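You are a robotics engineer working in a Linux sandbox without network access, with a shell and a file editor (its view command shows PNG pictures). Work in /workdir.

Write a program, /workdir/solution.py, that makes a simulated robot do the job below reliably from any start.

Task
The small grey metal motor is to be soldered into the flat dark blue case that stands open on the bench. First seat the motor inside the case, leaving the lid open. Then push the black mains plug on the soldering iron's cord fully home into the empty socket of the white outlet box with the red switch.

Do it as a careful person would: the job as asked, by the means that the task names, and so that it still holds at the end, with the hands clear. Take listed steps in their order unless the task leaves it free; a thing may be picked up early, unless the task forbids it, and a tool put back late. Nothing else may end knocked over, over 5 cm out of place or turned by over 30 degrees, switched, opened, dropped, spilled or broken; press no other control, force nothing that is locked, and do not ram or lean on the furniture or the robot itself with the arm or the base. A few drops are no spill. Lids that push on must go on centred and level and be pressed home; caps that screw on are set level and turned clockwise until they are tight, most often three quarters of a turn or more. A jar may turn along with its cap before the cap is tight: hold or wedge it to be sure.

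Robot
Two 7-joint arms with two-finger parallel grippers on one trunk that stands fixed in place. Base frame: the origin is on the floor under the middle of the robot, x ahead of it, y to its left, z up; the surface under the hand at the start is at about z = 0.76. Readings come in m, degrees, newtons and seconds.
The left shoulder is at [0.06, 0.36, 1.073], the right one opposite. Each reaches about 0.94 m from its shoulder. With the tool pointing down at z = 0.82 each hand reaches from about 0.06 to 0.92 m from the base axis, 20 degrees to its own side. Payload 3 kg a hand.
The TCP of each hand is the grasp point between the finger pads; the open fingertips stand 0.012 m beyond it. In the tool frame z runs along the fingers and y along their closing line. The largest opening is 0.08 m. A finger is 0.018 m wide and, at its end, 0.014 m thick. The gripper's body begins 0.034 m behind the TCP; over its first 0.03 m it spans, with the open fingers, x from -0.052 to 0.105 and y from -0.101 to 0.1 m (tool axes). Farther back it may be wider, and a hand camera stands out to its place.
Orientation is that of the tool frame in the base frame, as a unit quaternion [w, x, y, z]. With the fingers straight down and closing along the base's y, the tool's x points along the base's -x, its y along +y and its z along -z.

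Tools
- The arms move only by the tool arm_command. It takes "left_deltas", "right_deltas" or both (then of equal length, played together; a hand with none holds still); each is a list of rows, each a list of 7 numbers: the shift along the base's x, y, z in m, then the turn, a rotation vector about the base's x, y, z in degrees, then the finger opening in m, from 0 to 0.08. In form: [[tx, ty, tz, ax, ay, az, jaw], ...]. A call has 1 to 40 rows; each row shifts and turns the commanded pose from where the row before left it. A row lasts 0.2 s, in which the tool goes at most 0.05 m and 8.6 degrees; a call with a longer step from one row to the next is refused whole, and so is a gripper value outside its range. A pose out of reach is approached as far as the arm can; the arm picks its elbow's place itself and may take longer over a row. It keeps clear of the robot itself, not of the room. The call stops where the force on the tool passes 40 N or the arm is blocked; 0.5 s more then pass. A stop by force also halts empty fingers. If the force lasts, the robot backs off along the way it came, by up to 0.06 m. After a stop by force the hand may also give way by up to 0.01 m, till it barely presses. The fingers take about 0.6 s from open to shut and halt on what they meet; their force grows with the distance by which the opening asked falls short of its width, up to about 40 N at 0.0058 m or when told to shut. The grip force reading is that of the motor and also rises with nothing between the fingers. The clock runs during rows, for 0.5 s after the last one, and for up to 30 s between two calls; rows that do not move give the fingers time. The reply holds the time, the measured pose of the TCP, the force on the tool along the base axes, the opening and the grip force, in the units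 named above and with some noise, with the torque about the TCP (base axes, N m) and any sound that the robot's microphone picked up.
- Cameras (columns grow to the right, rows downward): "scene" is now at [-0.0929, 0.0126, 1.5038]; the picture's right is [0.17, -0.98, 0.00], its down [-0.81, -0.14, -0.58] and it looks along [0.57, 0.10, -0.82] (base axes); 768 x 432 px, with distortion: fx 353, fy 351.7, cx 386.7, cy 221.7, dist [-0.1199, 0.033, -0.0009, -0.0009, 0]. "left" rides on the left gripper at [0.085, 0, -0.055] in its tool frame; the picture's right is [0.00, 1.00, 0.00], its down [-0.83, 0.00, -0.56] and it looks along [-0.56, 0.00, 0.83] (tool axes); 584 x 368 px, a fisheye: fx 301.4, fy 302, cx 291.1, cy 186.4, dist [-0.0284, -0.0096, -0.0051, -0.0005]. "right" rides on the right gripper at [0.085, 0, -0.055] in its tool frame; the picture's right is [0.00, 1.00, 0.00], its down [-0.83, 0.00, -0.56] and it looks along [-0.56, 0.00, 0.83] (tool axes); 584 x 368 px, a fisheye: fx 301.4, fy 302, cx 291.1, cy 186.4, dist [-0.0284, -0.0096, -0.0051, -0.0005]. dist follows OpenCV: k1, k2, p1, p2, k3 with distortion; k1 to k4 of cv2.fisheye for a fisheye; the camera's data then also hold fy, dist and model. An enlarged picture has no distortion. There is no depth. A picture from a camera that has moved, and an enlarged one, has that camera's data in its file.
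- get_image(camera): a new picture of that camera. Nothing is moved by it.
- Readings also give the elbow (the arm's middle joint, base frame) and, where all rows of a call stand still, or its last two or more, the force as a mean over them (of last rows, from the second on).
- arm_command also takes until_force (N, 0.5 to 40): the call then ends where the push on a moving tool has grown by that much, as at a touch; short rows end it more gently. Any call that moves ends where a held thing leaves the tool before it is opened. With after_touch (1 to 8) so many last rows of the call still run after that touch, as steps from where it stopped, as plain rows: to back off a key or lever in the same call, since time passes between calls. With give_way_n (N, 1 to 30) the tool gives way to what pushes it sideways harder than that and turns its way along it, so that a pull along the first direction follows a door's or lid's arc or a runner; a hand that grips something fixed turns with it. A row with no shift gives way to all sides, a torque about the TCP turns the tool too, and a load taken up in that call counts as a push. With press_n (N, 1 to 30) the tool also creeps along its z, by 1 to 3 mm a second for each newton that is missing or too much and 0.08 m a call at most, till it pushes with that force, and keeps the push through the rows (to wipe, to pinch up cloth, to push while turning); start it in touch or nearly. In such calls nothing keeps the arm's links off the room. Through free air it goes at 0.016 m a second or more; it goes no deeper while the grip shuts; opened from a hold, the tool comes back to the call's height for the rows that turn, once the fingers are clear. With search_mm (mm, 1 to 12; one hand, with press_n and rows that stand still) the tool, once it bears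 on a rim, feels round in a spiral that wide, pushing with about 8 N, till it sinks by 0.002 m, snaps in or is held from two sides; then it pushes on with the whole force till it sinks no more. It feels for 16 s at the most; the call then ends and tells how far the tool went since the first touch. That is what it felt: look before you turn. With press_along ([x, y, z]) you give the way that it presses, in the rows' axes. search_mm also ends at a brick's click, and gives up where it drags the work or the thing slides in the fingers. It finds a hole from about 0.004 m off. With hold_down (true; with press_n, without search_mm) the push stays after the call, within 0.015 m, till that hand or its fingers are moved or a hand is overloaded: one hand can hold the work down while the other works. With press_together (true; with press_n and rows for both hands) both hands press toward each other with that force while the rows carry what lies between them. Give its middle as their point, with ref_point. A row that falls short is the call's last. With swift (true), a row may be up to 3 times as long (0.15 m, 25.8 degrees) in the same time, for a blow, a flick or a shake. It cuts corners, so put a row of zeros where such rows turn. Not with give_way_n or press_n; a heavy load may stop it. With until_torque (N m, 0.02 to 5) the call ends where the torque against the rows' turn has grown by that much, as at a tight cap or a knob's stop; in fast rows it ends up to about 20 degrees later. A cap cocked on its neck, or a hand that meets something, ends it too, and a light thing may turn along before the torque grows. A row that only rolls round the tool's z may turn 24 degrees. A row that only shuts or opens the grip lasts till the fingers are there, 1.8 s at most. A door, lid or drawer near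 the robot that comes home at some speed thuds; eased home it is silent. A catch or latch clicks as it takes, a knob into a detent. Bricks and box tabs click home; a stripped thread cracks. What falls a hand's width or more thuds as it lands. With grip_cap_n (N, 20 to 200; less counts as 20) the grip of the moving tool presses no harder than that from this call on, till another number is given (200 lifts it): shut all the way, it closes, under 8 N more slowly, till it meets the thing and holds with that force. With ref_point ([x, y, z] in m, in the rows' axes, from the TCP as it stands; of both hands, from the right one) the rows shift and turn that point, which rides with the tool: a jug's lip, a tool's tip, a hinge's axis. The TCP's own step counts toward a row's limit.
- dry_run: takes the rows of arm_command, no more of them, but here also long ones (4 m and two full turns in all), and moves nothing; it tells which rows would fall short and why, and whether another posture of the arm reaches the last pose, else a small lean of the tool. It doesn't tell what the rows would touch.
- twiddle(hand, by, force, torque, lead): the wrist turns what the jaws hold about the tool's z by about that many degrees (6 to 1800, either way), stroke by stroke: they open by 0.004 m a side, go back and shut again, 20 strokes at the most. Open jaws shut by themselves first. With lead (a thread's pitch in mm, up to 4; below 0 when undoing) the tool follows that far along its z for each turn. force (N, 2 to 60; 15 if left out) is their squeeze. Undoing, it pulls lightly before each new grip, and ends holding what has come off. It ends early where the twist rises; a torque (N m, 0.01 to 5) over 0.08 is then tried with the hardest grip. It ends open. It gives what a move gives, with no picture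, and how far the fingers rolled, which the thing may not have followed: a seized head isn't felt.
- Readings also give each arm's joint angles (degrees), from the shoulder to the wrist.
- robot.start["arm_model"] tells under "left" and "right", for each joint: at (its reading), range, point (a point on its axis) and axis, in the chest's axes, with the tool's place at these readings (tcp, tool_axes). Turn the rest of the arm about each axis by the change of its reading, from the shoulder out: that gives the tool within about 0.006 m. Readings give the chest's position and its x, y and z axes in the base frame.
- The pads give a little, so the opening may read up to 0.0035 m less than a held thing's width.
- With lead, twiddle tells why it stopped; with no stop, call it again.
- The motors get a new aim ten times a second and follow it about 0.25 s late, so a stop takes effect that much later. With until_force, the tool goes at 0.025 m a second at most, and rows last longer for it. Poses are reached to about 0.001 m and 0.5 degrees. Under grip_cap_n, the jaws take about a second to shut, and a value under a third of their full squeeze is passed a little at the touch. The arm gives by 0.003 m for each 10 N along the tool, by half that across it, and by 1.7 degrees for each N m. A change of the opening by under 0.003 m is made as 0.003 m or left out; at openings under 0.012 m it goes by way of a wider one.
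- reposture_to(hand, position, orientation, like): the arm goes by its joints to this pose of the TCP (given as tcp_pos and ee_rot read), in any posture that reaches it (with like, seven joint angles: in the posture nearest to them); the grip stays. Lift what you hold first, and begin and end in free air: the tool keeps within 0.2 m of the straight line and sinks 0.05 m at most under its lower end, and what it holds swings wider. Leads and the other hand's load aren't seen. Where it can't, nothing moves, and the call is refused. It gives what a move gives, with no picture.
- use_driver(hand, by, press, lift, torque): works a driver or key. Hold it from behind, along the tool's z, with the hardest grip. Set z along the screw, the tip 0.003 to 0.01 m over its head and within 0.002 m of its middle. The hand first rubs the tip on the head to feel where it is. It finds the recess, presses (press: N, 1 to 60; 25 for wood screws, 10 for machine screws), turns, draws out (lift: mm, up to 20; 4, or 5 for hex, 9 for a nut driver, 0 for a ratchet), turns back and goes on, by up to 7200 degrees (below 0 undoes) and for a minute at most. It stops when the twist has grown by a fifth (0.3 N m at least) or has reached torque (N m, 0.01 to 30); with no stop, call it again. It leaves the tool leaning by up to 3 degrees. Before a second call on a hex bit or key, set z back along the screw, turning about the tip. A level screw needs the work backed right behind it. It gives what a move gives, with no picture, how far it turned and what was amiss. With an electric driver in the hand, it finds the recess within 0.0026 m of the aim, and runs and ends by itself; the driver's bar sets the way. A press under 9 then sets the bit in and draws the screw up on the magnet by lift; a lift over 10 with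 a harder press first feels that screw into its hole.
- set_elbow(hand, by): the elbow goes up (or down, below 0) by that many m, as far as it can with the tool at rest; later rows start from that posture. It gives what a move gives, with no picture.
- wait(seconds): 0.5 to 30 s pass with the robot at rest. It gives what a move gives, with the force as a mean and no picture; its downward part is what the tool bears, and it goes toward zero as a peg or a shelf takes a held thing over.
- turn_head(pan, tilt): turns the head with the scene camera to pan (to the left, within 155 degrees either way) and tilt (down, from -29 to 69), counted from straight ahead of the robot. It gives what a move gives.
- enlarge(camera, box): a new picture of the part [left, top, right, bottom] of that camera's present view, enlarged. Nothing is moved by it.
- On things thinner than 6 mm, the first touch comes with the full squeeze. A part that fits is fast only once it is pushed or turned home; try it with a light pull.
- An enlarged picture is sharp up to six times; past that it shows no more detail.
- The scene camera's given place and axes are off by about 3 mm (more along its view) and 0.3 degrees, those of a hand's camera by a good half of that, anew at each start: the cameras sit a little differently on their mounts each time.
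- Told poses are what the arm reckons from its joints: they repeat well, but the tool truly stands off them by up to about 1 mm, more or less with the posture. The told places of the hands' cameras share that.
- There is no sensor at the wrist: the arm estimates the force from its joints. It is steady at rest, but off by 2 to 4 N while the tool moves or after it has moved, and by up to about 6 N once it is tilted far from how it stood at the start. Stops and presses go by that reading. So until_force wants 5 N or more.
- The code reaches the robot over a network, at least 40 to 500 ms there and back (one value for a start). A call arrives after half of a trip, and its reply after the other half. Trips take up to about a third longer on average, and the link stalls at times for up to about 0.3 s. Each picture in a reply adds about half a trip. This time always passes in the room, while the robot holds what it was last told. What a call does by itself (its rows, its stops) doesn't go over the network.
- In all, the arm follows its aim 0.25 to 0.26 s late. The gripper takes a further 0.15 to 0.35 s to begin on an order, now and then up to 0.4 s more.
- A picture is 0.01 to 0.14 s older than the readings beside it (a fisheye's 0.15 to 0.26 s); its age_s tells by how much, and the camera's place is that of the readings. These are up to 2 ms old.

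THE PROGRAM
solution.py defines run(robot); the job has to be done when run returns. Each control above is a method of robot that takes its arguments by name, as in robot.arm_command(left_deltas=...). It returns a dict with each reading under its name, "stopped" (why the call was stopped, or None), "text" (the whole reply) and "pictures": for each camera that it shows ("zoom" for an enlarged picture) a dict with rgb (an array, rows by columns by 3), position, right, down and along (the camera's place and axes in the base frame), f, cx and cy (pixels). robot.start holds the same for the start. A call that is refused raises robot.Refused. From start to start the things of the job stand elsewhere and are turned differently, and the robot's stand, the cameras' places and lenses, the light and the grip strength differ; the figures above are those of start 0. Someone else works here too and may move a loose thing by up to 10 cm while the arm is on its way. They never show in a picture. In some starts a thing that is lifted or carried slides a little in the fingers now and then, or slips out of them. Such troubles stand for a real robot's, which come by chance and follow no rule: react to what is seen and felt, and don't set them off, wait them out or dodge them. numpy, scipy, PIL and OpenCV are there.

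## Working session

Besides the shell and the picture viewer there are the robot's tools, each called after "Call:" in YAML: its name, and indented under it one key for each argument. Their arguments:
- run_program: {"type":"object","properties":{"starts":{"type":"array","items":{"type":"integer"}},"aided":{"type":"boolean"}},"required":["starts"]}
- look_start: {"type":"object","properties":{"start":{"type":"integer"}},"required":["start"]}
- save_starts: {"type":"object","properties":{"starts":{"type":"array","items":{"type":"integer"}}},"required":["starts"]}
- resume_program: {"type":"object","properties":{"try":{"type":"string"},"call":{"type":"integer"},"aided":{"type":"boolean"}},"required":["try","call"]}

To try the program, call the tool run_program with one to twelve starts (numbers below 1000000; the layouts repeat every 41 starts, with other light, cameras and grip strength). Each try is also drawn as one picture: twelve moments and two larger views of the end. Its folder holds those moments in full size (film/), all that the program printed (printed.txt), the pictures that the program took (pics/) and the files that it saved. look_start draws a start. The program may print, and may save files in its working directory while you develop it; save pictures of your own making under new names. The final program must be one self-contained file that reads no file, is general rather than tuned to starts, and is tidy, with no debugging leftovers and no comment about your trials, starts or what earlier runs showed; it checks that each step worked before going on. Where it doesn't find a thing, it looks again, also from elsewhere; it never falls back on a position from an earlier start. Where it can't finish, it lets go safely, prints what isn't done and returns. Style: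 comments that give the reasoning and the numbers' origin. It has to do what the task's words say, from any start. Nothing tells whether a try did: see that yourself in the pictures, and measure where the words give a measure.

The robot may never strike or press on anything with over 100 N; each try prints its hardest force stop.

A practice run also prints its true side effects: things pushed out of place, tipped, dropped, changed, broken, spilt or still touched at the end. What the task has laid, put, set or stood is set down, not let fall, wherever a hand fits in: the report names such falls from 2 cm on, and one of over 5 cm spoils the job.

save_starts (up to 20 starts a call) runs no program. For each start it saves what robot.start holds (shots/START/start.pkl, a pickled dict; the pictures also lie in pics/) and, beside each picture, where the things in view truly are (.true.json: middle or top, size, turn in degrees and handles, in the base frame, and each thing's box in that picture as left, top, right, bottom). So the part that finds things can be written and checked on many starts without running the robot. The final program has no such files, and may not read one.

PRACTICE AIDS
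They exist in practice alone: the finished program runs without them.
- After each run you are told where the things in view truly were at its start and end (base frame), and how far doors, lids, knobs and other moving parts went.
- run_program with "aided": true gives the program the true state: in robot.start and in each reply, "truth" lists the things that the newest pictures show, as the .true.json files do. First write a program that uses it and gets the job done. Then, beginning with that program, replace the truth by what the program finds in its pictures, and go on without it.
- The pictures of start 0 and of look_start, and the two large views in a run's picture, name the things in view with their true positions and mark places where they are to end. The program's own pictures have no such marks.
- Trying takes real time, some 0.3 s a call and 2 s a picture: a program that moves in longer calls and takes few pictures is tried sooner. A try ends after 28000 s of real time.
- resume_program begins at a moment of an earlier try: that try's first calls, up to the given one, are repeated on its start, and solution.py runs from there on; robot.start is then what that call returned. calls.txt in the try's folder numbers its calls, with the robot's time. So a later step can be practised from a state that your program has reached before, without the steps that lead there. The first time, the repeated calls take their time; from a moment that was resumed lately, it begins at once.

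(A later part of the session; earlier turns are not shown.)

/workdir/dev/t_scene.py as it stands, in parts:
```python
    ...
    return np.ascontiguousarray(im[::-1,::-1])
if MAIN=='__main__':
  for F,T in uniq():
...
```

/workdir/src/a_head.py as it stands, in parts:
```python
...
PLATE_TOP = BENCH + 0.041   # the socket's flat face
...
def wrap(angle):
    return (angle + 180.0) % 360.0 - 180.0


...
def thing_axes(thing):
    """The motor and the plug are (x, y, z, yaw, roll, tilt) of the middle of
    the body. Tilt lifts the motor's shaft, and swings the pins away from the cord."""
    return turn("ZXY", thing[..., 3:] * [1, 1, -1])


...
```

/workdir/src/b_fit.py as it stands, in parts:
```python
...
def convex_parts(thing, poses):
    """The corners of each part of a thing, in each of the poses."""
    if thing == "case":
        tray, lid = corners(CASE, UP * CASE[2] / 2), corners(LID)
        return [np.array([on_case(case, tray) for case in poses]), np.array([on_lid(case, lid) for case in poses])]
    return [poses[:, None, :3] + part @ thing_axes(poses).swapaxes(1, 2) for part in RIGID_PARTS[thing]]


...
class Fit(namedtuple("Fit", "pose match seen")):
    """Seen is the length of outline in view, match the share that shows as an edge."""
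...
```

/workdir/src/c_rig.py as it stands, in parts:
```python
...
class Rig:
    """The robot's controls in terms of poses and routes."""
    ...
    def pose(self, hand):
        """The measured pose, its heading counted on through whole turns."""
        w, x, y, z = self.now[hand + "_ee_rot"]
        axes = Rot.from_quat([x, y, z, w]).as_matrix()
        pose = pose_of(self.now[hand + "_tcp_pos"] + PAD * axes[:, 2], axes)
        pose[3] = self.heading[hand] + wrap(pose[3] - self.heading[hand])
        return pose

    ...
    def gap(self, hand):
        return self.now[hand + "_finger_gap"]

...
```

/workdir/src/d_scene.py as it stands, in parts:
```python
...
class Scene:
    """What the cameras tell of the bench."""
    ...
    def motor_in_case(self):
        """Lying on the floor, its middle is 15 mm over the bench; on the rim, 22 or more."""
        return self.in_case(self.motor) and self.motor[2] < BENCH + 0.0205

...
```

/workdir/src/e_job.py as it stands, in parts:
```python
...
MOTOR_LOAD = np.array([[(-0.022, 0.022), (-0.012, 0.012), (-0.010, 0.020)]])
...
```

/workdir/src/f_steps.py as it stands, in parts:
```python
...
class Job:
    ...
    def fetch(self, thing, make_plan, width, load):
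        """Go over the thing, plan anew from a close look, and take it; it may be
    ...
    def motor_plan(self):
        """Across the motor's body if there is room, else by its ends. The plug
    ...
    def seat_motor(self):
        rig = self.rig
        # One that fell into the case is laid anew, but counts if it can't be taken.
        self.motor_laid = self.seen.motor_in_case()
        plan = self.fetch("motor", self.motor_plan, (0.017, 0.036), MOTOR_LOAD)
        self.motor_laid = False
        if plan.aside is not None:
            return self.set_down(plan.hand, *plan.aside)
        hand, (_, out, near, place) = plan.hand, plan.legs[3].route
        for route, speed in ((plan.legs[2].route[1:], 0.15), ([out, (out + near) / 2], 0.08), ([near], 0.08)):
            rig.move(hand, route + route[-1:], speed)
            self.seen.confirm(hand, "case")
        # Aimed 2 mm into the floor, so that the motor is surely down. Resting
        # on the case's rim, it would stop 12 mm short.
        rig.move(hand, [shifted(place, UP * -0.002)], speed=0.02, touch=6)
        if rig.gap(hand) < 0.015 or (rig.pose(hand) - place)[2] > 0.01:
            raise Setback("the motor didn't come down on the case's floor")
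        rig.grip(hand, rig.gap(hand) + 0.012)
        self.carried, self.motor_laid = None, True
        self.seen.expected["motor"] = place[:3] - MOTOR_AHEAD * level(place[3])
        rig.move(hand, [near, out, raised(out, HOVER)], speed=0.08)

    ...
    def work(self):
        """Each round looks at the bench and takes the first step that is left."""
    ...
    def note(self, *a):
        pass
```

```bash
cd /workdir && sed -n 281,560p src/f_steps.py; cat src/g_run.py; cat dev/aided.py; cat dev/lg.py; cat dev/build_aided.sh
```

```text
        pitch = np.clip(held.pitch + 35, wanted - 14, wanted - 4)
        first = pitch - held.pitch
        last = max(first - 25, pitch - wanted) - 3      # pads and arm give by 3 degrees
        edge = np.array([-PLATE_HALF - PIN_RADIUS, y, -0.009])
        return [self.pose_for(held, edge - [0.005, 0, 0], first)] + [
            self.pose_for(swung(held, pitch - tilt), edge + [0.0005, 0, 0], tilt) for tilt in np.linspace(first, last, 4)]

    def outlet_way(self, hand, joints, held, wanted):
        """The poses at the outlet: waiting where the hand's camera looks down on
        the holes, swinging the plug to the wanted pitch, and coming in low over
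        the plate, whose edge then holds the cord back. They are shifted aside or
        up if the lid is in the way; None if that isn't enough."""
        ready, ways = swung(held, wanted), []
        for y, x, z, before in ((0, -0.068, 0.045, (-0.05, 0, 0.004)), (0.028, -0.068, 0.045, (-0.045, 0.025, 0.004)),
                                (-0.028, -0.068, 0.045, (-0.045, -0.025, 0.004)), (0, -0.06, 0.08, (-0.01, 0, 0.025))):
            waiting = np.r_[self.seen.at_outlet([x, y, z]), self.seen.socket[3], wanted, 0]
            arc, last = [waiting] * 5, waiting
            if held.pitch < wanted:
                arc, last = self.swing_arc(held, wanted, y), self.swing_arc(swung(held, wanted - 8), wanted, y)[0]
            inward = [self.pose_for(ready, tips) for tips in (before, (0, 0, 0.004), (0, 0, -0.011))]
            ways.append(OutletWay(waiting, arc, inward[0], [waiting, arc[0], last, waiting, *inward]))
        rooms = try_routes(self.rig.models[hand], joints, [way.route for way in ways],
                           [hand_boxes(PLUG[1])] * len(ways), lid_skin(self.seen.case))[1]
        return ways[np.argmax(np.minimum(rooms, 0.012))] if rooms.max() > 0 else None

    def plug_carries(self, plan, ending):
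        """The plan, carried on to the socket. The plug goes round the case the
        way its cord came, so that the cord isn't drawn across the lid."""
        model, case, boxes = self.rig.models[plan.hand], self.seen.case, hand_boxes(PLUG[1])
        start, waiting = plan.legs[1].route[-1], ending.waiting
        ends = np.array([start[:2], waiting[:2]]) - case[:2]
        angles = np.linspace(self.seen.cord_bearing(start), bearing(ends[1]), 6)[1:5]
        radii = np.maximum(np.linspace(*np.linalg.norm(ends, axis=1), 6)[1:5], 0.2 if angles[0] > 170 else 0.12)
        round_case = case[:2] + level(angles[:, None])[:, :2] * radii[:, None]
        for extra in (0, 0.06):
            lifted = raised(start, CARRY + extra)
            way = [start, lifted, model.drawn_in(upright(lifted))]
            for spot, turned, pitched in zip(round_case, (0.3, 0.7, 1, 1), (0, 0, 0.4, 0.8)):
                heading = start[3] + turned * (waiting[3] - start[3])
                way.append(model.drawn_in(np.r_[spot, lifted[2], heading, pitched * waiting[4], 0]))
            way.append(raised(waiting, lifted[2]))
            legs = [Leg(way, np.r_[boxes, PLUG_LOAD], CLEAR), Leg([way[-1], *ending.route], boxes, 0.001)]
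            yield plan._replace(cost=plan.cost + 3 * extra + 0.001 * abs(start[3]), legs=plan.legs + legs)

    def plug_plan(self):
        """The clutter's shape is known only roughly, so it is the first to be given up."""
        for soft in (("motor", "clutter"), ("motor",)):
            obstacles = self.seen.obstacles(*soft)
            plan = self.choose(self.plugging_plans(obstacles), obstacles) or self.choose(self.righting_plans(obstacles), obstacles)
            if plan:
                return plan
        return None

    def plugging_plans(self, obstacles):
        """The fingers close along the line of the pins, on the plug's rear half,
        which adds to the reach. Best is the hand on the cord's side: the cord
        then leaves the socket towards the robot and stays from under the plug."""
        plug = self.seen.plug
        for hand in SIDE:
            body = np.array([0.008, 0, -0.003])         # the plug's middle from the pads
            if (self.least_pitch(hand, held_as(body + TIPS, 0)) or 90) > 36:
                body = np.array([0.013, 0, -0.004])
            least = self.least_pitch(hand, held_as(body + TIPS, 0))
            if least is None:
                continue
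            there = self.pose_for(held_as(body + TIPS, least), (-0.06, 0, 0.03))
            posture = self.rig.models[hand].posture(there, SIDE[hand])
            for pitch in (*range(-30, least - 4, 5), least + 2, least + 4, *range(least + 10, 62, 7)):
                swing, picks = max(0, least - pitch), []
                cost = 0.01 * least + (0.15 + (swing / 50) ** 2 if swing else 0.01 * abs(pitch - least - 4))
                for flip, extra in ((0, 0), (180, 2.2)):
                    axes = thing_axes(plug) @ turn("z", flip)
                    grasp = pose_of(plug[:3] - axes @ body, axes @ tool_axes(np.r_[0, 0, 0, 0, pitch, 0.0]))
                    if abs(grasp[5]) < 25 and -40 < grasp[4] < 60 and grasp[2] > BENCH + pad_lift(grasp[4]):
                        picks += self.pick_plans(hand, grasp, cost + extra, (0.05, 0.043), obstacles)
                wanted = least + 4 if swing else pitch
                ending = picks and self.outlet_way(hand, posture, held_as(body + TIPS, pitch), wanted)
                if ending:
                    for pick in picks:
                        yield from self.plug_carries(pick, ending)

    def righting_plans(self, obstacles):
        """Plans that only move a fallen or hemmed-in plug to a free place, and
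        turn its pins downward by pitching the hand. One that lies on its side is
        taken by its front and back, above the cord."""
        plug, axes = self.seen.plug, thing_axes(self.seen.plug)
        on_side = abs(axes[2, 1]) > 0.6
        for hand, aside, pitch in itertools.product(SIDE, (-90, 90), MOTOR_PITCHES):
            spot = plug[:3] + UP * (pad_lift(pitch) + 0.003 if on_side else 0.004)
            grasp = np.r_[spot, bearing(axes[:, 0 if on_side else 1]) + aside, pitch, 0]
            top = tool_axes(grasp).T @ axes[:, 2]
            tilt, release = min((np.arccos(tool_axes(np.r_[0, 0, 0, 0, p, 0.0])[2] @ top), p) for p in range(-30, 56, 5))
            for plan in self.pick_plans(hand, grasp, tilt + 0.005 * abs(pitch), (0.056, 0.046), obstacles):
                yield plan._replace(aside=(plan.grasp[3], release))

    # ---- plugging in

    def straighten_plug(self, hand):
        """Swing the plug until the socket is in reach; returns how it is held and
        the way on. In the lightest grip it turns at about 7 N on the pins."""
        rig = self.rig
        for _ in range(7):
            held = self.seen.held_plug(hand)
            least = self.least_pitch(hand, held, 0.0012)
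            way = least and self.outlet_way(hand, rig.joints(hand), held, held.pitch if held.pitch >= least else least + 5)
            if not way:
                break
            if held.pitch >= least:
                return held, way
            rig.grip(hand, 0.0, 20)
            rig.move(hand, [raised(way.arc[0], rig.pose(hand)[2])], speed=0.05)
            rig.settle(hand, way.arc[0])
            rig.move(hand, way.arc[1:], speed=0.008, touch=22)
            rig.move(hand, [shifted(rig.pose(hand), -0.008 * level(way.waiting[3]))], speed=0.04)
            rig.grip(hand, 0.0)
            rig.move(hand, [way.waiting, way.waiting], speed=0.05)
        raise Setback("the plug can't be brought to an angle that reaches the socket")

    def enter_socket(self, hand, held):
        """Lower the pins into the holes. What is least sure is the plug's tilt in
        the fingers, so further tries go forward and back. Returns the load that
        the arm reads in free air, or None if the pins found no hole."""
        rig = self.rig
        for dx in (0, 0.0015, -0.0015, 0.003, -0.003):
            level_with = self.pose_for(held, (dx, 0, 0))
            rig.settle(hand, shifted(level_with, UP * 0.004))
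            rest_load = rig.load(hand)
            rig.move(hand, [shifted(level_with, UP * -0.010)], speed=0.01, touch=12)
            self.note("enter", hand, dx, level_with[2] - rig.pose(hand)[2])
            if level_with[2] - rig.pose(hand)[2] > 0.003:
                return rest_load
            rig.move(hand, [shifted(rig.pose(hand), UP * 0.005)], speed=0.04)
        return None

    def push(self, hand, held, rest_load):
        """Press down with up to 33 N: the task names 25, and the robot stops at 40.
        The stretched arm gives about 1 mm a newton downward but is over ten
        times stiffer along its length; pressing swings it outward and pitches
        the hand, which would wedge the pins. So the hand turns with whatever
        twists the pins, and at the full force it also rocks a little."""
        rig = self.rig
        outward = unit((rig.pose(hand)[:3] - rig.models[hand].points[1]) * [1, 1, 0])
        rocking = [-1.0, -1.0, 2.0, 1.5, -1.5]
        for _ in range(25):
            pose, (force, torque) = rig.pose(hand), rig.load(hand) - rest_load
            self.note("push", hand, force, torque)
            if not rocking or (rig.snapped and force[2] > 15):
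                break
            pins = pose[:3] + tool_axes(pose) @ held.tips + UP * PIN_LENGTH / 2
            spin = np.clip(1.7 * (torque - np.cross(pins - tool_point(pose), force)), -1, 1) * [0.5, 1, 0]
            step = np.clip((33 - force[2]) / 3500, 0.0015, 0.005)
            if force[2] > 31:
                spin[1], step = -rocking.pop(0), 0.0
            shift = np.cross(np.radians(spin), pose[:3] - pins) - UP * step
            shift += outward * (np.clip(force @ outward, -15, 15) / 25000 - 0.1 * step)
            rig.nudge(hand, np.r_[shift, 0, -spin[1], spin[0]])
        rig.unload(hand)

    def press_home(self, hand, held, rest_load):
        """Push until the plug snaps in. One that jams is let go of: it then
        stands up in the holes by itself, and is taken anew."""
        rig = self.rig
        for _ in range(3):
            self.push(hand, held, rest_load)
            self.note("pushed", hand, rig.snapped)
            if rig.snapped:
                return True
            rig.grip(hand, PLUG[1] + 0.006)
            depth = self.seen.plug_depth(hand)
            held = self.best_hold(hand)
            rig.settle(hand, self.pose_for(held, (0, 0, -depth)))
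            rig.grip(hand, 0.0)
        return depth > PIN_LENGTH - 0.0015

    def best_hold(self, hand):
        """The hold nearest to the plug's middle that reaches the socket."""
        for behind in (0.003, 0.008, 0.013):
            tips = np.array([behind, 0, -0.004]) + TIPS
            least = self.least_pitch(hand, held_as(tips, 0))
            if least is not None and least < 40:
                break
        return held_as(tips, max((least or 52) + 4, min(self.rig.pose(hand)[4], 45)))

    def plug_in(self):
        rig = self.rig
        self.plug_pushed = False
        plan = self.fetch("plug", self.plug_plan, (0.031, 0.0368), PLUG_LOAD)
        if plan.aside is not None:
            return self.set_down(plan.hand, *plan.aside)
        hand, waiting = plan.hand, plan.legs[3].route[1]
        rig.move(hand, plan.legs[2].route[1:] + plan.legs[2].route[-1:], speed=0.15)
        self.seen.confirm(hand, "case")
        self.failed_grasps.append(plan.grasp)       # should there be another try
        side = SIDE[other(hand)]
        self.go(other(hand), rig.models[other(hand)].drawn_in(np.r_[waiting[0] + 0.02, waiting[1] + 0.27 * side, 1.0, 90 * side, 0, 0]))
        for _ in range(3):
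            rig.move(hand, [raised(waiting, rig.pose(hand)[2]), waiting, waiting], speed=0.06)
            held, way = self.straighten_plug(hand)
            rig.move(hand, [way.before, self.pose_for(held, (0, 0, 0.004))], speed=0.04)
            rig.snapped, waiting = False, way.waiting
            rest_load = self.enter_socket(hand, held)
            if rest_load is not None:
                self.carried, self.seen.expected["plug"] = None, self.seen.plug_standing(PIN_LENGTH)[:3]
                self.plug_pushed = self.press_home(hand, held, rest_load)
                if self.plug_pushed:
                    return self.withdraw(hand)
                # The cord may lie under the plug: out, and in again.
                self.carried = PLUG_LOAD
                del self.seen.expected["plug"]
                rig.move(hand, [shifted(rig.pose(hand), UP * 0.025)], speed=0.02)
        raise Setback("the plug didn't go home")

    # ---- the lid

    def open_lid(self):
        """The lid turns at the lightest touch, even the cord's. Shut fingers come
        in under its free edge and take it back along its arc."""
        rig, case, plans = self.rig, self.seen.case, []

        def under_edge(angle, out, heading):
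            """The lower the lid, the more the fingers point at its hinge."""
            spot = on_lid(np.r_[case[:3], angle], np.array([CASE[0] / 2 - 0.003 + out, 0, -0.0125]))
            lean = np.clip(80 - angle, 0, 50) * -np.cos(np.radians(heading - case[2]))
            return np.r_[spot, heading, max(lean, -30), 0]

        for hand, aside in itertools.product(SIDE, (180, 0)):
            for pose in windings(np.r_[0, 0, 0, case[2] + aside, 0, 0], hand):
                arc = [under_edge(angle, 0, pose[3]) for angle in np.linspace(case[3] - 3, LID_OPEN + 2, 6)]
                before, after = under_edge(case[3] - 3, 0.03, pose[3]), under_edge(LID_OPEN - 8, 0.05, pose[3])
                there = self.transit(hand, raised(before, HOVER))
                legs = [Leg(there, hand_boxes(0), CLEAR), Leg([there[-1], before, *arc, after], hand_boxes(0), CLOSE)]
                plans.append(Plan(0.3 * (aside == 0) + apart(there[0], there[-1]), hand, 0.0, legs, None))
        plan = self.choose(plans, self.seen.obstacles("plug", lid=False))
        if plan is None:
            raise Setback("found no way to the lid")
        hand, (_, before, *arc, after) = plan.hand, plan.legs[1].route
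        self.rest(other(hand))
        rig.jaw[hand] = 0.0
        rig.move(hand, plan.legs[0].route[1:] + [before], speed=0.15)
        rig.move(hand, arc, speed=0.02, touch=8)
        rig.move(hand, [shifted(rig.pose(hand), 0.01 * level(case[2])), after], speed=0.05)

    # ---- the whole

    def undone(self):
        """The steps that the last survey shows are left, with what is amiss."""
        seen = self.seen
        steps = [(seen.case[3] > LID_OPEN - 6, self.open_lid, "the lid isn't fully open"),
                 (self.motor_laid and seen.motor_in_case(), self.seat_motor, "the motor isn't seated in the case"),
                 (self.plug_pushed and seen.plug_in_socket(), self.plug_in, "the plug isn't home in the socket")]
        return [(step, what) for done, step, what in steps if not done]

    def work(self):
        """Each round looks at the bench and takes the first step that is left."""
        amiss, tries = ["the things weren't found"], Counter()
        for _ in range(20):
            try:
                self.let_go()
                self.survey()
                left = self.undone()
                amiss = [what for _, what in left]
                steps = [step for step, _ in left if step != self.open_lid or tries[step] < 2]
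                if not steps or tries[steps[0]] >= 8:
                    break
                tries[steps[0]] += 1
                steps[0]()
            except Setback as setback:
                print(f"Setback: {setback}")
        print("Not done: " + "; ".join(amiss) if amiss else "Done.")

    def note(self, *a):
        pass


def run(robot):
    Job(robot).work()
import pickle, time
Held = namedtuple("Held", "tips pitch yaw")
def project(c,P):
    d=np.atleast_2d(P)-c['position']
    x,y,z=d@c['right'],d@c['down'],d@c['along']
    k=c.get('dist'); fy=c.get('fy',c['f'])
    if c.get('model')=='fisheye':
        r=np.hypot(x,y); t=np.arctan2(r,z); td=t*(1+k[0]*t**2+k[1]*t**4+k[2]*t**6+k[3]*t**8); u,v=x/r*td,y/r*td
    else:
        u,v=x/z,y/z
        if c.get('model')=='radial':
            r2=u*u+v*v; g=1+k[0]*r2+k[1]*r2**2+k[4]*r2**3
            u,v=u*g+2*k[2]*u*v+k[3]*(r2+2*u*u),v*g+k[2]*(r2+2*v*v)+2*k[3]*u*v
    return np.c_[c['cx']+c['f']*u,c['cy']+fy*v]
T={}; LOG=open('log.txt','w')
def log(*a): print(*a,file=LOG,flush=True)
def brief(n):
    t=T.get(n); return t and (t['centre'],t.get('yaw'),t.get('tilt'))
_call=Rig.call
def _c(self,control,**kw):
    r=_call(self,control,**kw); self.ncalls=getattr(self,'ncalls',0)+1
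    for t in r.get('truth',[]) or []: T[t['name']]=t
    tx=r['text']
    if control in('arm_command','reposture_to'):
        h=kw.get('hand') or ('left' if 'left_deltas' in kw else 'right')
        log(self.ncalls,r['clock'],h[0],self.pose(h)[:3].round(4),self.pose(h)[3:].round(1),self.load(h)[0],self.gap(h),'M',brief('small motor'),'P',brief('soldering iron plug'),'C',brief('flat bit case')[:2],T.get('bit case lid',{}).get('now'),(r['stopped'] or '')[:40])
    if control!='dry_run' and ((r['stopped'] and 'as much as' not in r['stopped']) or 'leant' in tx or 'out of reach' in tx or 'thud' in tx):
        log('!!',self.ncalls,control,[l[:150] for l in tx.split('\n') if not l.startswith(('left_','right_','chest','head','clock')) and 'joints allow' not in l])
    return r
Rig.call=_c
LOOPS={(.696,.156),(.752,.159),(.714,.081),(.705,-.01),(.688,-.067),(.718,.007),(.73,.04),(.654,.091),(.672,.144),(.577,.163),(.619,.047)}
class Scene:
    def __init__(s,rig):
        s.rig=rig; s.socket=None; s.n=0; s.shots={}; s.pads=None
        for t in rig.robot.start['truth']: T[t['name']]=t
    def keep(s,name,pic):
        s.n+=1; d=dict(pic); d['truth']=dict(T); d['poses']={h:s.rig.pose(h) for h in SIDE}; d['gaps']={h:s.rig.gap(h) for h in SIDE}; d['joints']={h:s.rig.joints(h) for h in SIDE}; d['jaw']=dict(s.rig.jaw)
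        pickle.dump(d,open(f'p{s.n:03d}_{name}.pkl','wb')); cv2.imwrite(f'p{s.n:03d}_{name}.jpg',pic['rgb'][...,::-1])
    def full(s,cam,name):
        s.shots[cam]=s.rig.picture(cam); s.keep(f'{name}_{cam}_full',s.shots[cam])
    def zoom(s,cam,P,radius,name):
        c=s.shots[cam]; u,v=project(c,np.array(P))[0]; H,W=c['rgb'].shape[:2]
        half=min(max(c['f']*radius/np.linalg.norm(P-c['position']),40),H/2-1); u=np.clip(u,half,W-half-1); v=np.clip(v,half,H-half-1)
        z=s.rig.call('enlarge',camera=cam,box=[int(u-half),int(v-half),int(u+half),int(v+half)])['pictures']['zoom']; s.keep(f'{name}_{cam}',z)
    def update(s):
        c=T['flat bit case']; s.case=np.r_[c['centre'][:2],c['yaw'],T.get('bit case lid',{}).get('now',95.)]
        m=T['small motor']; s.motor=np.r_[np.array(m['centre'])-level(m['yaw'])*.004+[0,0,.0004],m['yaw']]
        t=T['soldering iron plug']; tilt=-t['tilt'] if t['tilt']>20 else 0
        s.plug=np.r_[t['centre'],t['yaw']+90,0,tilt]; s.plug[:3]+=thing_axes(s.plug)[:,2]*.0095
    def find_socket(s):
        s.rig.call('turn_head',pan=0,tilt=46); s.full('scene','first')
        s.socket=np.r_[T['socket']['centre'][:2],PLATE_TOP,0]; s.zoom('scene',np.array([.7,0,.76]),.4,'area'); s.zoom('scene',s.socket[:3],.06,'socket')
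        s.loops=tuple(T['soldering iron plug']['centre'][:2]) in LOOPS; s.front=tuple(T['soldering iron plug']['centre'][:2])==(.66,-.068)
    def survey(s,plug_wanted=True):
        for cam in('scene','left','right'): s.full(cam,'survey')
        s.update(); s.zoom('scene',s.socket[:3]-[.33,0,.04],.33,'area')
        for t in ('motor','plug'):
            for cam in('scene','left','right'): s.zoom(cam,getattr(s,t)[:3],.06,t)
    def look_closely(s,hand,thing):
        s.full(hand,'close'+thing); s.update(); s.zoom(hand,getattr(s,thing)[:3],.06,'close'+thing)
    def confirm(s,hand,*things):
        old={t:getattr(s,t) for t in ('case','motor','plug')}; s.full(hand,'confirm'+things[0]); s.update()
        for t in things:
            if np.abs(old[t]-getattr(s,t))[:2].max()>.004: raise Setback(t+' moved')
    def motor_in_case(s): return np.linalg.norm(s.motor[:2]-s.case[:2])<.04
    def plug_in_socket(s): return np.linalg.norm(s.plug[:2]-s.socket[:2])<.004
    def obstacles(s,*soft,lid=True):
        P=[wall_skin(s.case),lid_skin(s.case) if lid else np.zeros((0,3)),s.socket[:3]+[0,-.027,-.026]+box_skin(np.array([.09,.146,.03]),.01)]
        if 'plug' in soft: P.append(s.plug[:3]+box_skin(PLUG)@thing_axes(s.plug).T)
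        return np.concatenate(P)
    def cord_loops(s): return s.loops
    def cord_bearing(s,p):
        b=bearing(p[:2]-s.case[:2]); return b+360 if b<-135 or (b<0 and s.front) else b
    def plug_depth(s,hand):
        s.full(hand,'depth'); s.zoom(hand,s.socket[:3]+UP*.02,.045,'depth'); return .8225-T['soldering iron plug']['centre'][2]
    def held_plug(s,hand):
        s.full(hand,'held'); pose=s.rig.pose(hand); s.zoom(hand,pose[:3]+[.005,0,0],.04,'held'); s.zoom(hand,s.socket[:3],.03,'holes'); t=T['soldering iron plug']
        other='left' if hand=='right' else 'right'; k=SIDE[other]
        J.go(other,s.rig.models[other].drawn_in(np.r_[pose[0]+.01,pose[1]+.27*k,1.0,90*k,0,0])); s.full(other,'side'); s.zoom(other,pose[:3],.06,'side')
        c=np.array(t['centre']); want=J.plan_pads
        tilt=min((t['tilt'],-t['tilt']),key=lambda a:np.linalg.norm(thing_axes(np.r_[c,0,0,a]).T@(pose[:3]-c)-want)+.0001*abs(a-J.expect(pose)))
        pl=np.r_[c,0,0,tilt]; tips=c-thing_axes(pl)[:,2]*.0215
        log('held',t['centre'],t['yaw'],tilt,'hand',pose.round(3)); print('held',round(pose[4]-tilt),end='; ')
        return Held(tool_axes(pose).T@(tips-pose[:3]),pose[4]-tilt,0.)
def _note(s,what,hand,*a):
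    log('  ',what,*[np.round(np.asarray(x,float),4) for x in a])
    if what=='pushed': print(what,T['soldering iron plug']['centre'][2],a[0],end='; ')
Job.note=_note
_choose=Job.choose
def _ch(s,plans,obs):
    t=time.time(); p=_choose(s,plans,obs)
    log('plan',len(plans),f'{time.time()-t:.0f}s',p and f'{p.hand} {p.cost:.2f} {p.opening} {p.grasp[3:5].round()} {p.legs[-1].route[-1][3:5].round()} {p.legs[-2].route[-1][2]:.2f}')
    if p:
        ax=thing_axes(s.seen.plug); c=s.seen.plug[:3]-ax[:,2]*.0095; v=ax.T@(p.grasp[:3]-c); s.plan_pads=np.array([-abs(v[0]),0,v[2]]); s.exp=p.grasp[4]
    return p
Job.choose=_ch
Job.expect=lambda s,pose: 0
def run(robot):
    global J
    J=Job(robot); J.work()
import sys,re
# lg.py try from to [what]: compact log
f=sys.argv[1]; a,b=int(sys.argv[2]),int(sys.argv[3]); what=sys.argv[4] if len(sys.argv)>4 else 'P'
n=0
for l in open(f'/workdir/runs/{f}/log.txt').read().replace('\n ',' ').split('\n'):
    m=re.match(r'(\d+) ',l)
    if m: n=int(m.group(1))
    if a<=n<=b:
        if m:
            head,rest=l.split(' M ',1); M,rest=rest.split(' P ',1); P,C=rest.split(' C ',1)
            l=head+(' M'+M if 'M' in what else '')+(' P'+P if 'P' in what else '')+(' C'+C if 'C' in what else C[C.index(')')+1:])
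        print(re.sub(r'0\.(\d)',r'.\1',re.sub(r' +',' ',l)).replace(', ',' ').replace('[ ','[').replace(' ]',']')[:230])
cd /workdir; cat src/a_head.py src/c_rig.py src/e_job.py src/f_steps.py dev/aided.py > solution.py
```

```bash
cd /workdir && df -h . | tail -1; du -sh runs shots dev; ls runs/017_start12 | head -20; ls runs/017_start12/pics | head; ls runs/017_start12/pics | wc -l; cat dev/data.py | head -60
```

```text
/dev/vda        252G  3.0G   79G   4% /
1.5G	runs
99M	shots
156K	dev
calls.txt
film
film.png
log.txt
p001_first_scene_full.jpg
p001_first_scene_full.pkl
p002_area_scene.jpg
p002_area_scene.pkl
p003_socket_scene.jpg
p003_socket_scene.pkl
p004_survey_scene_full.jpg
p004_survey_scene_full.pkl
p005_survey_left_full.jpg
p005_survey_left_full.pkl
p006_survey_right_full.jpg
p006_survey_right_full.pkl
p007_area_scene.jpg
p007_area_scene.pkl
p008_motor_scene.jpg
p008_motor_scene.pkl
000_left.json
000_left.png
000_right.json
000_right.png
000_scene.json
000_scene.png
007_scene.json
007_scene.png
008_zoom.json
008_zoom.png
236
import sys,glob,pickle,os
exec(open('/workdir/src/a_head.py').read())
def load(f): return pickle.load(open(f,'rb'))
def tcase(T):
    c=T['flat bit case']; return np.r_[c['centre'][:2],c['yaw'],T.get('bit case lid',{}).get('now',95.)]
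def tmotor(T):
    m=T['small motor']; return np.r_[np.array(m['centre'])-level(m['yaw'])*.004+[0,0,.0004],m['yaw']]
def tplug(T,sign=-1):
    t=T['soldering iron plug']; tilt=sign*t['tilt'] if t['tilt']>20 else 0
    p=np.r_[t['centre'],t['yaw']+90,0,tilt]; p[:3]+=thing_axes(p)[:,2]*.0095; return p
def proj0(c,P):
    d=np.atleast_2d(P)-c['position']
    x,y,z=d@c['right'],d@c['down'],d@c['along']
    k=c.get('dist'); fy=c.get('fy',c['f'])
    if c.get('model')=='fisheye':
        r=np.hypot(x,y); t=np.arctan2(r,z); td=t*(1+k[0]*t**2+k[1]*t**4+k[2]*t**6+k[3]*t**8); u,v=x/r*td,y/r*td
    else:
        u,v=x/z,y/z
        if c.get('model')=='radial':
            r2=u*u+v*v; g=1+k[0]*r2+k[1]*r2**2+k[4]*r2**3
            u,v=u*g+2*k[2]*u*v+k[3]*(r2+2*u*u),v*g+k[2]*(r2+2*v*v)+2*k[3]*u*v
    return np.c_[c['cx']+c['f']*u,c['cy']+fy*v]
def at(c,P):
    uv=proj0(c,P).round().astype(int); H,W=c['rgb'].shape[:2]
    ok=(uv[:,0]>=0)&(uv[:,0]<W)&(uv[:,1]>=0)&(uv[:,1]<H)&((np.atleast_2d(P)-c['position'])@c['along']>0)
    return c['rgb'][uv[ok,1],uv[ok,0]].astype(float)
def hues(rgb,blur=1.0):
    L=np.log(cv2.GaussianBlur(rgb.astype(np.float32),(0,0),blur)+2)
    return np.stack([L[...,2]-L[...,:2].mean(-1),L[...,0]-L[...,1],L.mean(-1)],-1)
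def refs(run):
    R={}; rng=np.random.default_rng(0)
    for cam in('scene','left','right'):
        d=load(sorted(glob.glob(f'{run}/p*_survey_{cam}_full.pkl'))[0]); s=np.array(d['truth']['socket']['centre'])
        m=np.log(np.median(at(d,np.c_[s[0]-rng.uniform(.06,.3,3000),s[1]+rng.uniform(-.12,.2,3000),np.full(3000,.76)]),0)+2)
        R[cam]=np.array([m[2]-m[:2].mean(),m[0]-m[1],m.mean()])
    return R
def camof(fn): return [c for c in ('scene','left','right') if c in os.path.basename(fn)][0]
def draw(shot,thing,pose,blocks=[],size=300,span=.04):
    im=shot.picture['rgb'][...,::-1].copy()
    pts,n=outline(convex_parts(thing,pose[None]),shot.eye,.001 if thing!='case' else .003); hid=shot.hidden(pts[0],blocks)
    uv=project(shot.picture,pts[0]).T; ok=np.isfinite(uv[:,0])
    if not ok.any(): return np.zeros((size,size,3),np.uint8)
    c=uv[ok].mean(0); k=size/(2*span/shot.pixel)
    im=cv2.warpAffine(im,np.array([[k,0,size/2-k*c[0]],[0,k,size/2-k*c[1]]]),(size,size))
    for p,h in zip((uv[ok]-c)*k+size/2,hid[ok]): cv2.circle(im,(int(round(p[0])),int(round(p[1]))),1,(0,0,255) if h else (0,255,0),-1)
    return im
def tile(o,cols,out='/tmp/a.png'):
    o=list(o)
    while len(o)%cols: o.append(np.zeros_like(o[0]))
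    cv2.imwrite(out,np.vstack([np.hstack(o[i:i+cols]) for i in range(0,len(o),cols)]))
```

```bash
cd /workdir && cat > dev/logwrap.py <<'EOF'
import pickle, time, traceback
T={}; LOG=open('log.txt','w'); REC=open('rec.pkl','wb'); T0=time.process_time()
def log(*a): print(*a,file=LOG,flush=True)
def r4(x,n=4): return np.round(np.asarray(x,float),n).tolist()
def brief(n):
    t=T.get(n); return t and (t['centre'],t.get('yaw'),t.get('tilt'))
def _pack(r):
    d=dict(r); d['pictures']={k:{**p,'rgb':cv2.imencode('.png',np.asarray(p['rgb']),[cv2.IMWRITE_PNG_COMPRESSION,1])[1]} for k,p in (r.get('pictures') or {}).items()}
    return d
_call=Rig.call
def _c(self,control,**kw):
    try: r=_call(self,control,**kw)
    except Setback as e:
        pickle.dump((control,kw,str(e)),REC); REC.flush(); log('!! refused',e); raise
    self.ncalls=getattr(self,'ncalls',0)+1
    pickle.dump((control,kw,_pack(r)),REC); REC.flush()
    for t in r.get('truth',[]) or []: T[t['name']]=t
    tx=r['text']
    if control in('arm_command','reposture_to'):
        h=kw.get('hand') or ('left' if 'left_deltas' in kw else 'right')
        log(self.ncalls,r['clock'],h[0],self.pose(h)[:3].round(4),self.pose(h)[3:].round(1),self.load(h)[0],self.gap(h),'M',brief('small motor'),'P',brief('soldering iron plug'),'C',(brief('flat bit case') or (0,0))[:2],T.get('bit case lid',{}).get('now'),(r['stopped'] or '')[:40])
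    if control!='dry_run' and ((r.get('stopped') and 'as much as' not in r['stopped']) or 'leant' in tx or 'out of reach' in tx or 'thud' in tx):
        log('!!',self.ncalls,control,[l[:150] for l in tx.split('\n') if not l.startswith(('left_','right_','chest','head','clock')) and 'joints allow' not in l])
    return r
Rig.call=_c
def err(thing,p):
    if p is None: return 'NONE'
    try:
        if thing=='case':
            c=T['flat bit case']; return f"{r4((p[:2]-c['centre'][:2])*1e3,1)} yaw {wrap(p[2]-c['yaw']):.1f} lid {p[3]:.1f}/{T.get('bit case lid',{}).get('now',95)}"
        if thing=='motor':
            m=T['small motor']; return f"{r4((p[:3]+thing_axes(p)[:,0]*.004-m['centre'])*1e3,1)} yaw {wrap(p[3]-m['yaw']):.1f} tilt {p[5]:.0f}/{m.get('tilt')}"
        if thing=='plug':
            t=T['soldering iron plug']; ax=thing_axes(p); return f"{r4((p[:3]-ax[:,2]*.0095-t['centre'])*1e3,1)} yaw {wrap(p[3]-t['yaw']-90):.1f} tilt {p[4]:.0f},{p[5]:.0f}/{t.get('tilt')}"
        if thing=='socket':
            return f"{r4((p[:3]-np.r_[T['socket']['centre'][:2],PLATE_TOP])*1e3,1)} yaw {p[3]:.1f}"
    except KeyError: return str(r4(p,3))
def wrapm(cls,name,after):
    f=getattr(cls,name)
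    def g(s,*a,**k):
        t=time.process_time()
        try: r=f(s,*a,**k)
        except Setback as e:
            log('#',name,[x for x in a if isinstance(x,str)],'SETBACK',e); raise
        m=after(s,r,*a,**k)
        if m: log('#',name,m,f'{time.process_time()-t:.1f}s')
        return r
    setattr(cls,name,g)
wrapm(Scene,'find_socket',lambda s,r:err('socket',s.socket))
wrapm(Scene,'best_fit',lambda s,r,thing,st,shots,w:f"{thing} at {r4(r.pose[:3],3)} match {r.match:.2f} seen {r.seen:.3f} n{len(shots)} err {err(thing,r.pose)}")
wrapm(Scene,'survey',lambda s,r,**k:f"missing {r} socket {err('socket',s.socket)} | M {err('motor',s.motor)} | P {err('plug',s.plug)} | clutter {len(s.clutter)} cord {len(s.cord)}")
wrapm(Scene,'plug_at_hand',lambda s,r,*a:f"{err('plug',r[0])} match {LASTFIT[0].match:.2f} seen {LASTFIT[0].seen:.3f}")
wrapm(Scene,'held_plug',lambda s,r,*a:f"tips {r4(r.tips*1e3,1)} pitch {r.pitch:.1f} socket {err('socket',s.socket)}")
wrapm(Scene,'plug_depth',lambda s,r,*a:f"{r*1e3:.1f} true {(.823-T['soldering iron plug']['centre'][2])*1e3 if T else 0:.1f}")
wrapm(Scene,'look_closely',lambda s,r,*a:None)
wrapm(Scene,'confirm',lambda s,r,*a:None)
LASTFIT=[None]; FITS=[]
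_fit=fit
def fit(*a,**k):
    r=_fit(*a,**k); FITS.append(r); LASTFIT[0]=max(FITS[-14:],key=Fit.worth); del FITS[:-20]; return r
_refit=Scene.refit
def _rf(s,thing,pose,shots,windows):
    r=_refit(s,thing,pose,shots,windows)
    if len(shots)==1:
        sh=np.concatenate(convex_parts(thing,np.array([pose,r.pose])),1); log('#  check',thing,f"match {r.match:.2f} seen {r.seen:.3f} shift {np.linalg.norm(sh[1]-sh[0],axis=1).mean()*1e3:.1f} known-err {err(thing,pose)}")
    return r
Scene.refit=_rf
def _note(s,what,hand,*a):
    log('  ',what,*[np.round(np.asarray(x,float),4) for x in a])
    if what=='pushed': print(what,T and T['soldering iron plug']['centre'][2],a[0],end='; ')
Job.note=_note
wrapm(Job,'choose',lambda s,p,*a:p and f'{p.hand} {p.cost:.2f} {p.opening} {p.grasp is not None and p.grasp[3:5].round()} {p.legs[-1].route[-1][3:5].round()} {p.legs[-2].route[-1][2]:.2f} aside {p.aside}' or 'none')
for _n in ('seat_motor','plug_in','open_lid','set_down','survey'): wrapm(Job,_n,lambda s,r,*a:'ended')
def run(robot):
    global J
    pickle.dump(('start',{},_pack(robot.start)),REC)
    for t in robot.start.get('truth',[]): T[t['name']]=t
    try:
        J=Job(robot); J.work()
    except Exception:
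        log(traceback.format_exc()); print('CRASH',traceback.format_exc()[-400:])
    log('cpu',round(time.process_time()-T0)); 
EOF
cat > dev/build.sh <<'EOF'
cd /workdir
cat src/a_head.py src/b_fit.py src/c_rig.py src/d_scene.py src/e_job.py src/f_steps.py > dev/core.py
if [ "$1" = final ]; then grep -v 'self\.note(' dev/core.py | python3 -c "
import sys
s=sys.stdin.read().replace('\n    def note(self, *a):\n        pass\n','')
sys.stdout.write(s+open('src/g_run.py').read())" > solution.py
else cat dev/core.py dev/logwrap.py > solution.py; fi
python3 -m py_compile solution.py && wc solution.py
EOF
cat > dev/replay.py <<'EOF'
# replay.py try [ncalls]: run the current core offline on a recorded try, as long as the calls agree
import sys,os,pickle,numpy as np,cv2
class End(BaseException): pass
def records(run):
    f=open(f'/workdir/runs/{run}/rec.pkl','rb'); out=[]
    while True:
        try: out.append(pickle.load(f))
        except (EOFError,pickle.UnpicklingError): return out
def unpack(r):
    d=dict(r); d['pictures']={k:{**p,'rgb':cv2.imdecode(p['rgb'],1)} for k,p in r['pictures'].items()}; return d
class Replay:
    class Refused(Exception): pass
    def __init__(s,run,stop=10**9):
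        s.R=records(run); s.start=unpack(s.R[0][2]); s.i=0; s.stop=stop
    def __getattr__(s,name):
        def f(**kw):
            s.i+=1
            if s.i>=len(s.R) or s.i>s.stop: raise End('end at %d'%s.i)
            c,k,r=s.R[s.i]
            if c!=name or k.get('camera')!=kw.get('camera'): raise End(f'diverged at {s.i}: {name} vs {c}')
            if isinstance(r,str): raise s.Refused(r)
            return unpack(r)
        return f
def load(run,stop=10**9,wrap=True,src='/workdir/dev/core.py'):
    os.makedirs('/tmp/rp',exist_ok=True); os.chdir('/tmp/rp'); G={}
    exec(compile(open(src).read()+(open('/workdir/dev/logwrap.py').read().replace("open('rec.pkl','wb')","open('/dev/null','wb')") if wrap else ''),'core','exec'),G)
    G['_pack']=lambda r:None
    return G,Replay(run,stop)
if __name__=='__main__':
    G,R=load(sys.argv[1],int(sys.argv[2]) if len(sys.argv)>2 else 10**9)
    try: G['run'](R)
    except End as e: print(e)
EOF
python3 - <<'EOF'
p='/workdir/src/f_steps.py'; s=open(p).read()
old='''        # One that fell into the case is laid anew, but counts if it can't be taken.
        self.motor_laid = self.seen.motor_in_case()
        plan = self.fetch("motor", self.motor_plan, (0.017, 0.036), MOTOR_LOAD)
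        self.motor_laid = False
'''
new='''        # One that fell into the case is laid anew, but counts if it can't be taken.
        self.motor_laid = self.seen.motor_in_case() and self.motor_plan() is None
        if self.motor_laid:
            return None
        plan = self.fetch("motor", self.motor_plan, (0.017, 0.036), MOTOR_LOAD)
'''
assert old in s; s=s.replace(old,new); open(p,'w').write(s)
EOF
bash dev/build.sh
```

```text
 1606 10086 84188 solution.py
```

Call:
run_program:
  starts: [1]
  aided: true

```text
start 1: the program ran to its end; ended at 269 s after 184 calls; force stops 0; side effects: none; picture: runs/018_start1/film.png
truly, at the start (base frame, m): small motor middle [0.337, 0.071, 0.77], turned 11.0 degrees; flat bit case middle [0.607, 0.088, 0.768], turned -162.0 degrees; soldering iron plug middle [0.696, 0.156, 0.781], turned -80.0 degrees; socket middle [0.885, 0.04, 0.79], turned -90.0 degrees; blue bottle cap middle [0.75, -0.295, 0.871], turned -90.0 degrees; steel parts dish middle [0.67, -0.18, 0.77], turned -90.0 degrees; white solvent dish middle [0.59, -0.29, 0.777], turned -90.0 degrees; bit case lid middle [0.649, 0.102, 0.816], turned to 95.0 degrees (shut 0.0, open 95.0); alcohol bottle middle [0.75, -0.295, 0.818], turned -90.0 degrees; soldering iron cord middle [0.593, 0.296, 0.764]; large screwdriver middle [0.71, 0.335, 0.771], turned -15.0 degrees; spliced stiff wire middle [0.772, -0.194, 0.763], turned -82.0 degrees; test lamp middle [0.84, -0.145, 0.784], turned -85.0 degrees; nipper handle middle [0.715, 0.34, 0.778], turned to 29.8 degrees (shut 0.0, open 30.0); wire nippers middle [0.708, 0.387, 0.767], turned 5.0 degrees; small screwdriver middle [0.733, 0.292, 0.767], turned -18.0 degrees
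truly, at the end (base frame, m): small motor middle [0.601, 0.086, 0.774], turned -162.0 degrees; flat bit case middle [0.607, 0.088, 0.768], turned -162.0 degrees; soldering iron plug middle [0.885, 0.04, 0.804], turned -90.0 degrees; socket middle [0.885, 0.04, 0.79], turned -90.0 degrees; blue bottle cap middle [0.75, -0.295, 0.871], turned -90.0 degrees; bit case lid middle [0.649, 0.102, 0.816], turned to 95.0 degrees (shut 0.0, open 95.0); soldering iron cord middle [0.659, 0.272, 0.767]; steel parts dish middle [0.67, -0.18, 0.77], turned -90.0 degrees; large screwdriver middle [0.71, 0.335, 0.771], turned -15.0 degrees; white solvent dish middle [0.59, -0.29, 0.777], turned -90.0 degrees; nipper handle middle [0.716, 0.34, 0.778], turned to 29.8 degrees (shut 0.0, open 30.0); alcohol bottle middle [0.75, -0.295, 0.818], turned -90.0 degrees; small screwdriver middle [0.733, 0.292, 0.767], turned -18.0 degrees; wire nippers middle [0.708, 0.387, 0.767], turned 5.0 degrees; spliced stiff wire middle [0.772, -0.194, 0.763], turned -82.0 degrees; red test probe middle [0.77, 0.368, 0.77], turned -138.0 degrees
truly, parts that move: bit case lid turns from 0 (shut) to 95 (open) degrees: 95 at the start, 95 to 95 on the way, 95 at the end; nipper handle turns from 0 (shut) to 30 (open) degrees: 29.8 at the start, 29.8 to 29.8 on the way, 29.8 at the end; iron temperature wheel turns from -125 (shut) to 125 (open) degrees: 25 at the start, 25 to 25 on the way, 25 at the end; bench outlet switch turns from -12 (shut) to 12 (open) degrees: -12 at the start, -12 to -12 on the way, -12 at the end; tweezer leaf turns from 0 (shut) to 3 (open) degrees: 3.2 at the start, 3.2 to 3.2 on the way, 3.2 at the end; stand solder reel turns from -720 (shut) to 720 (open) degrees: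 0 at the start, 0 to 0 on the way, 0 at the end; salvage drawer slides from 0 (shut) to 105 (open) mm: 0 at the start, 0 to 0 on the way, 0 at the end
Setback: the motor isn't where it was
pushed 0.804 True; Done.
```

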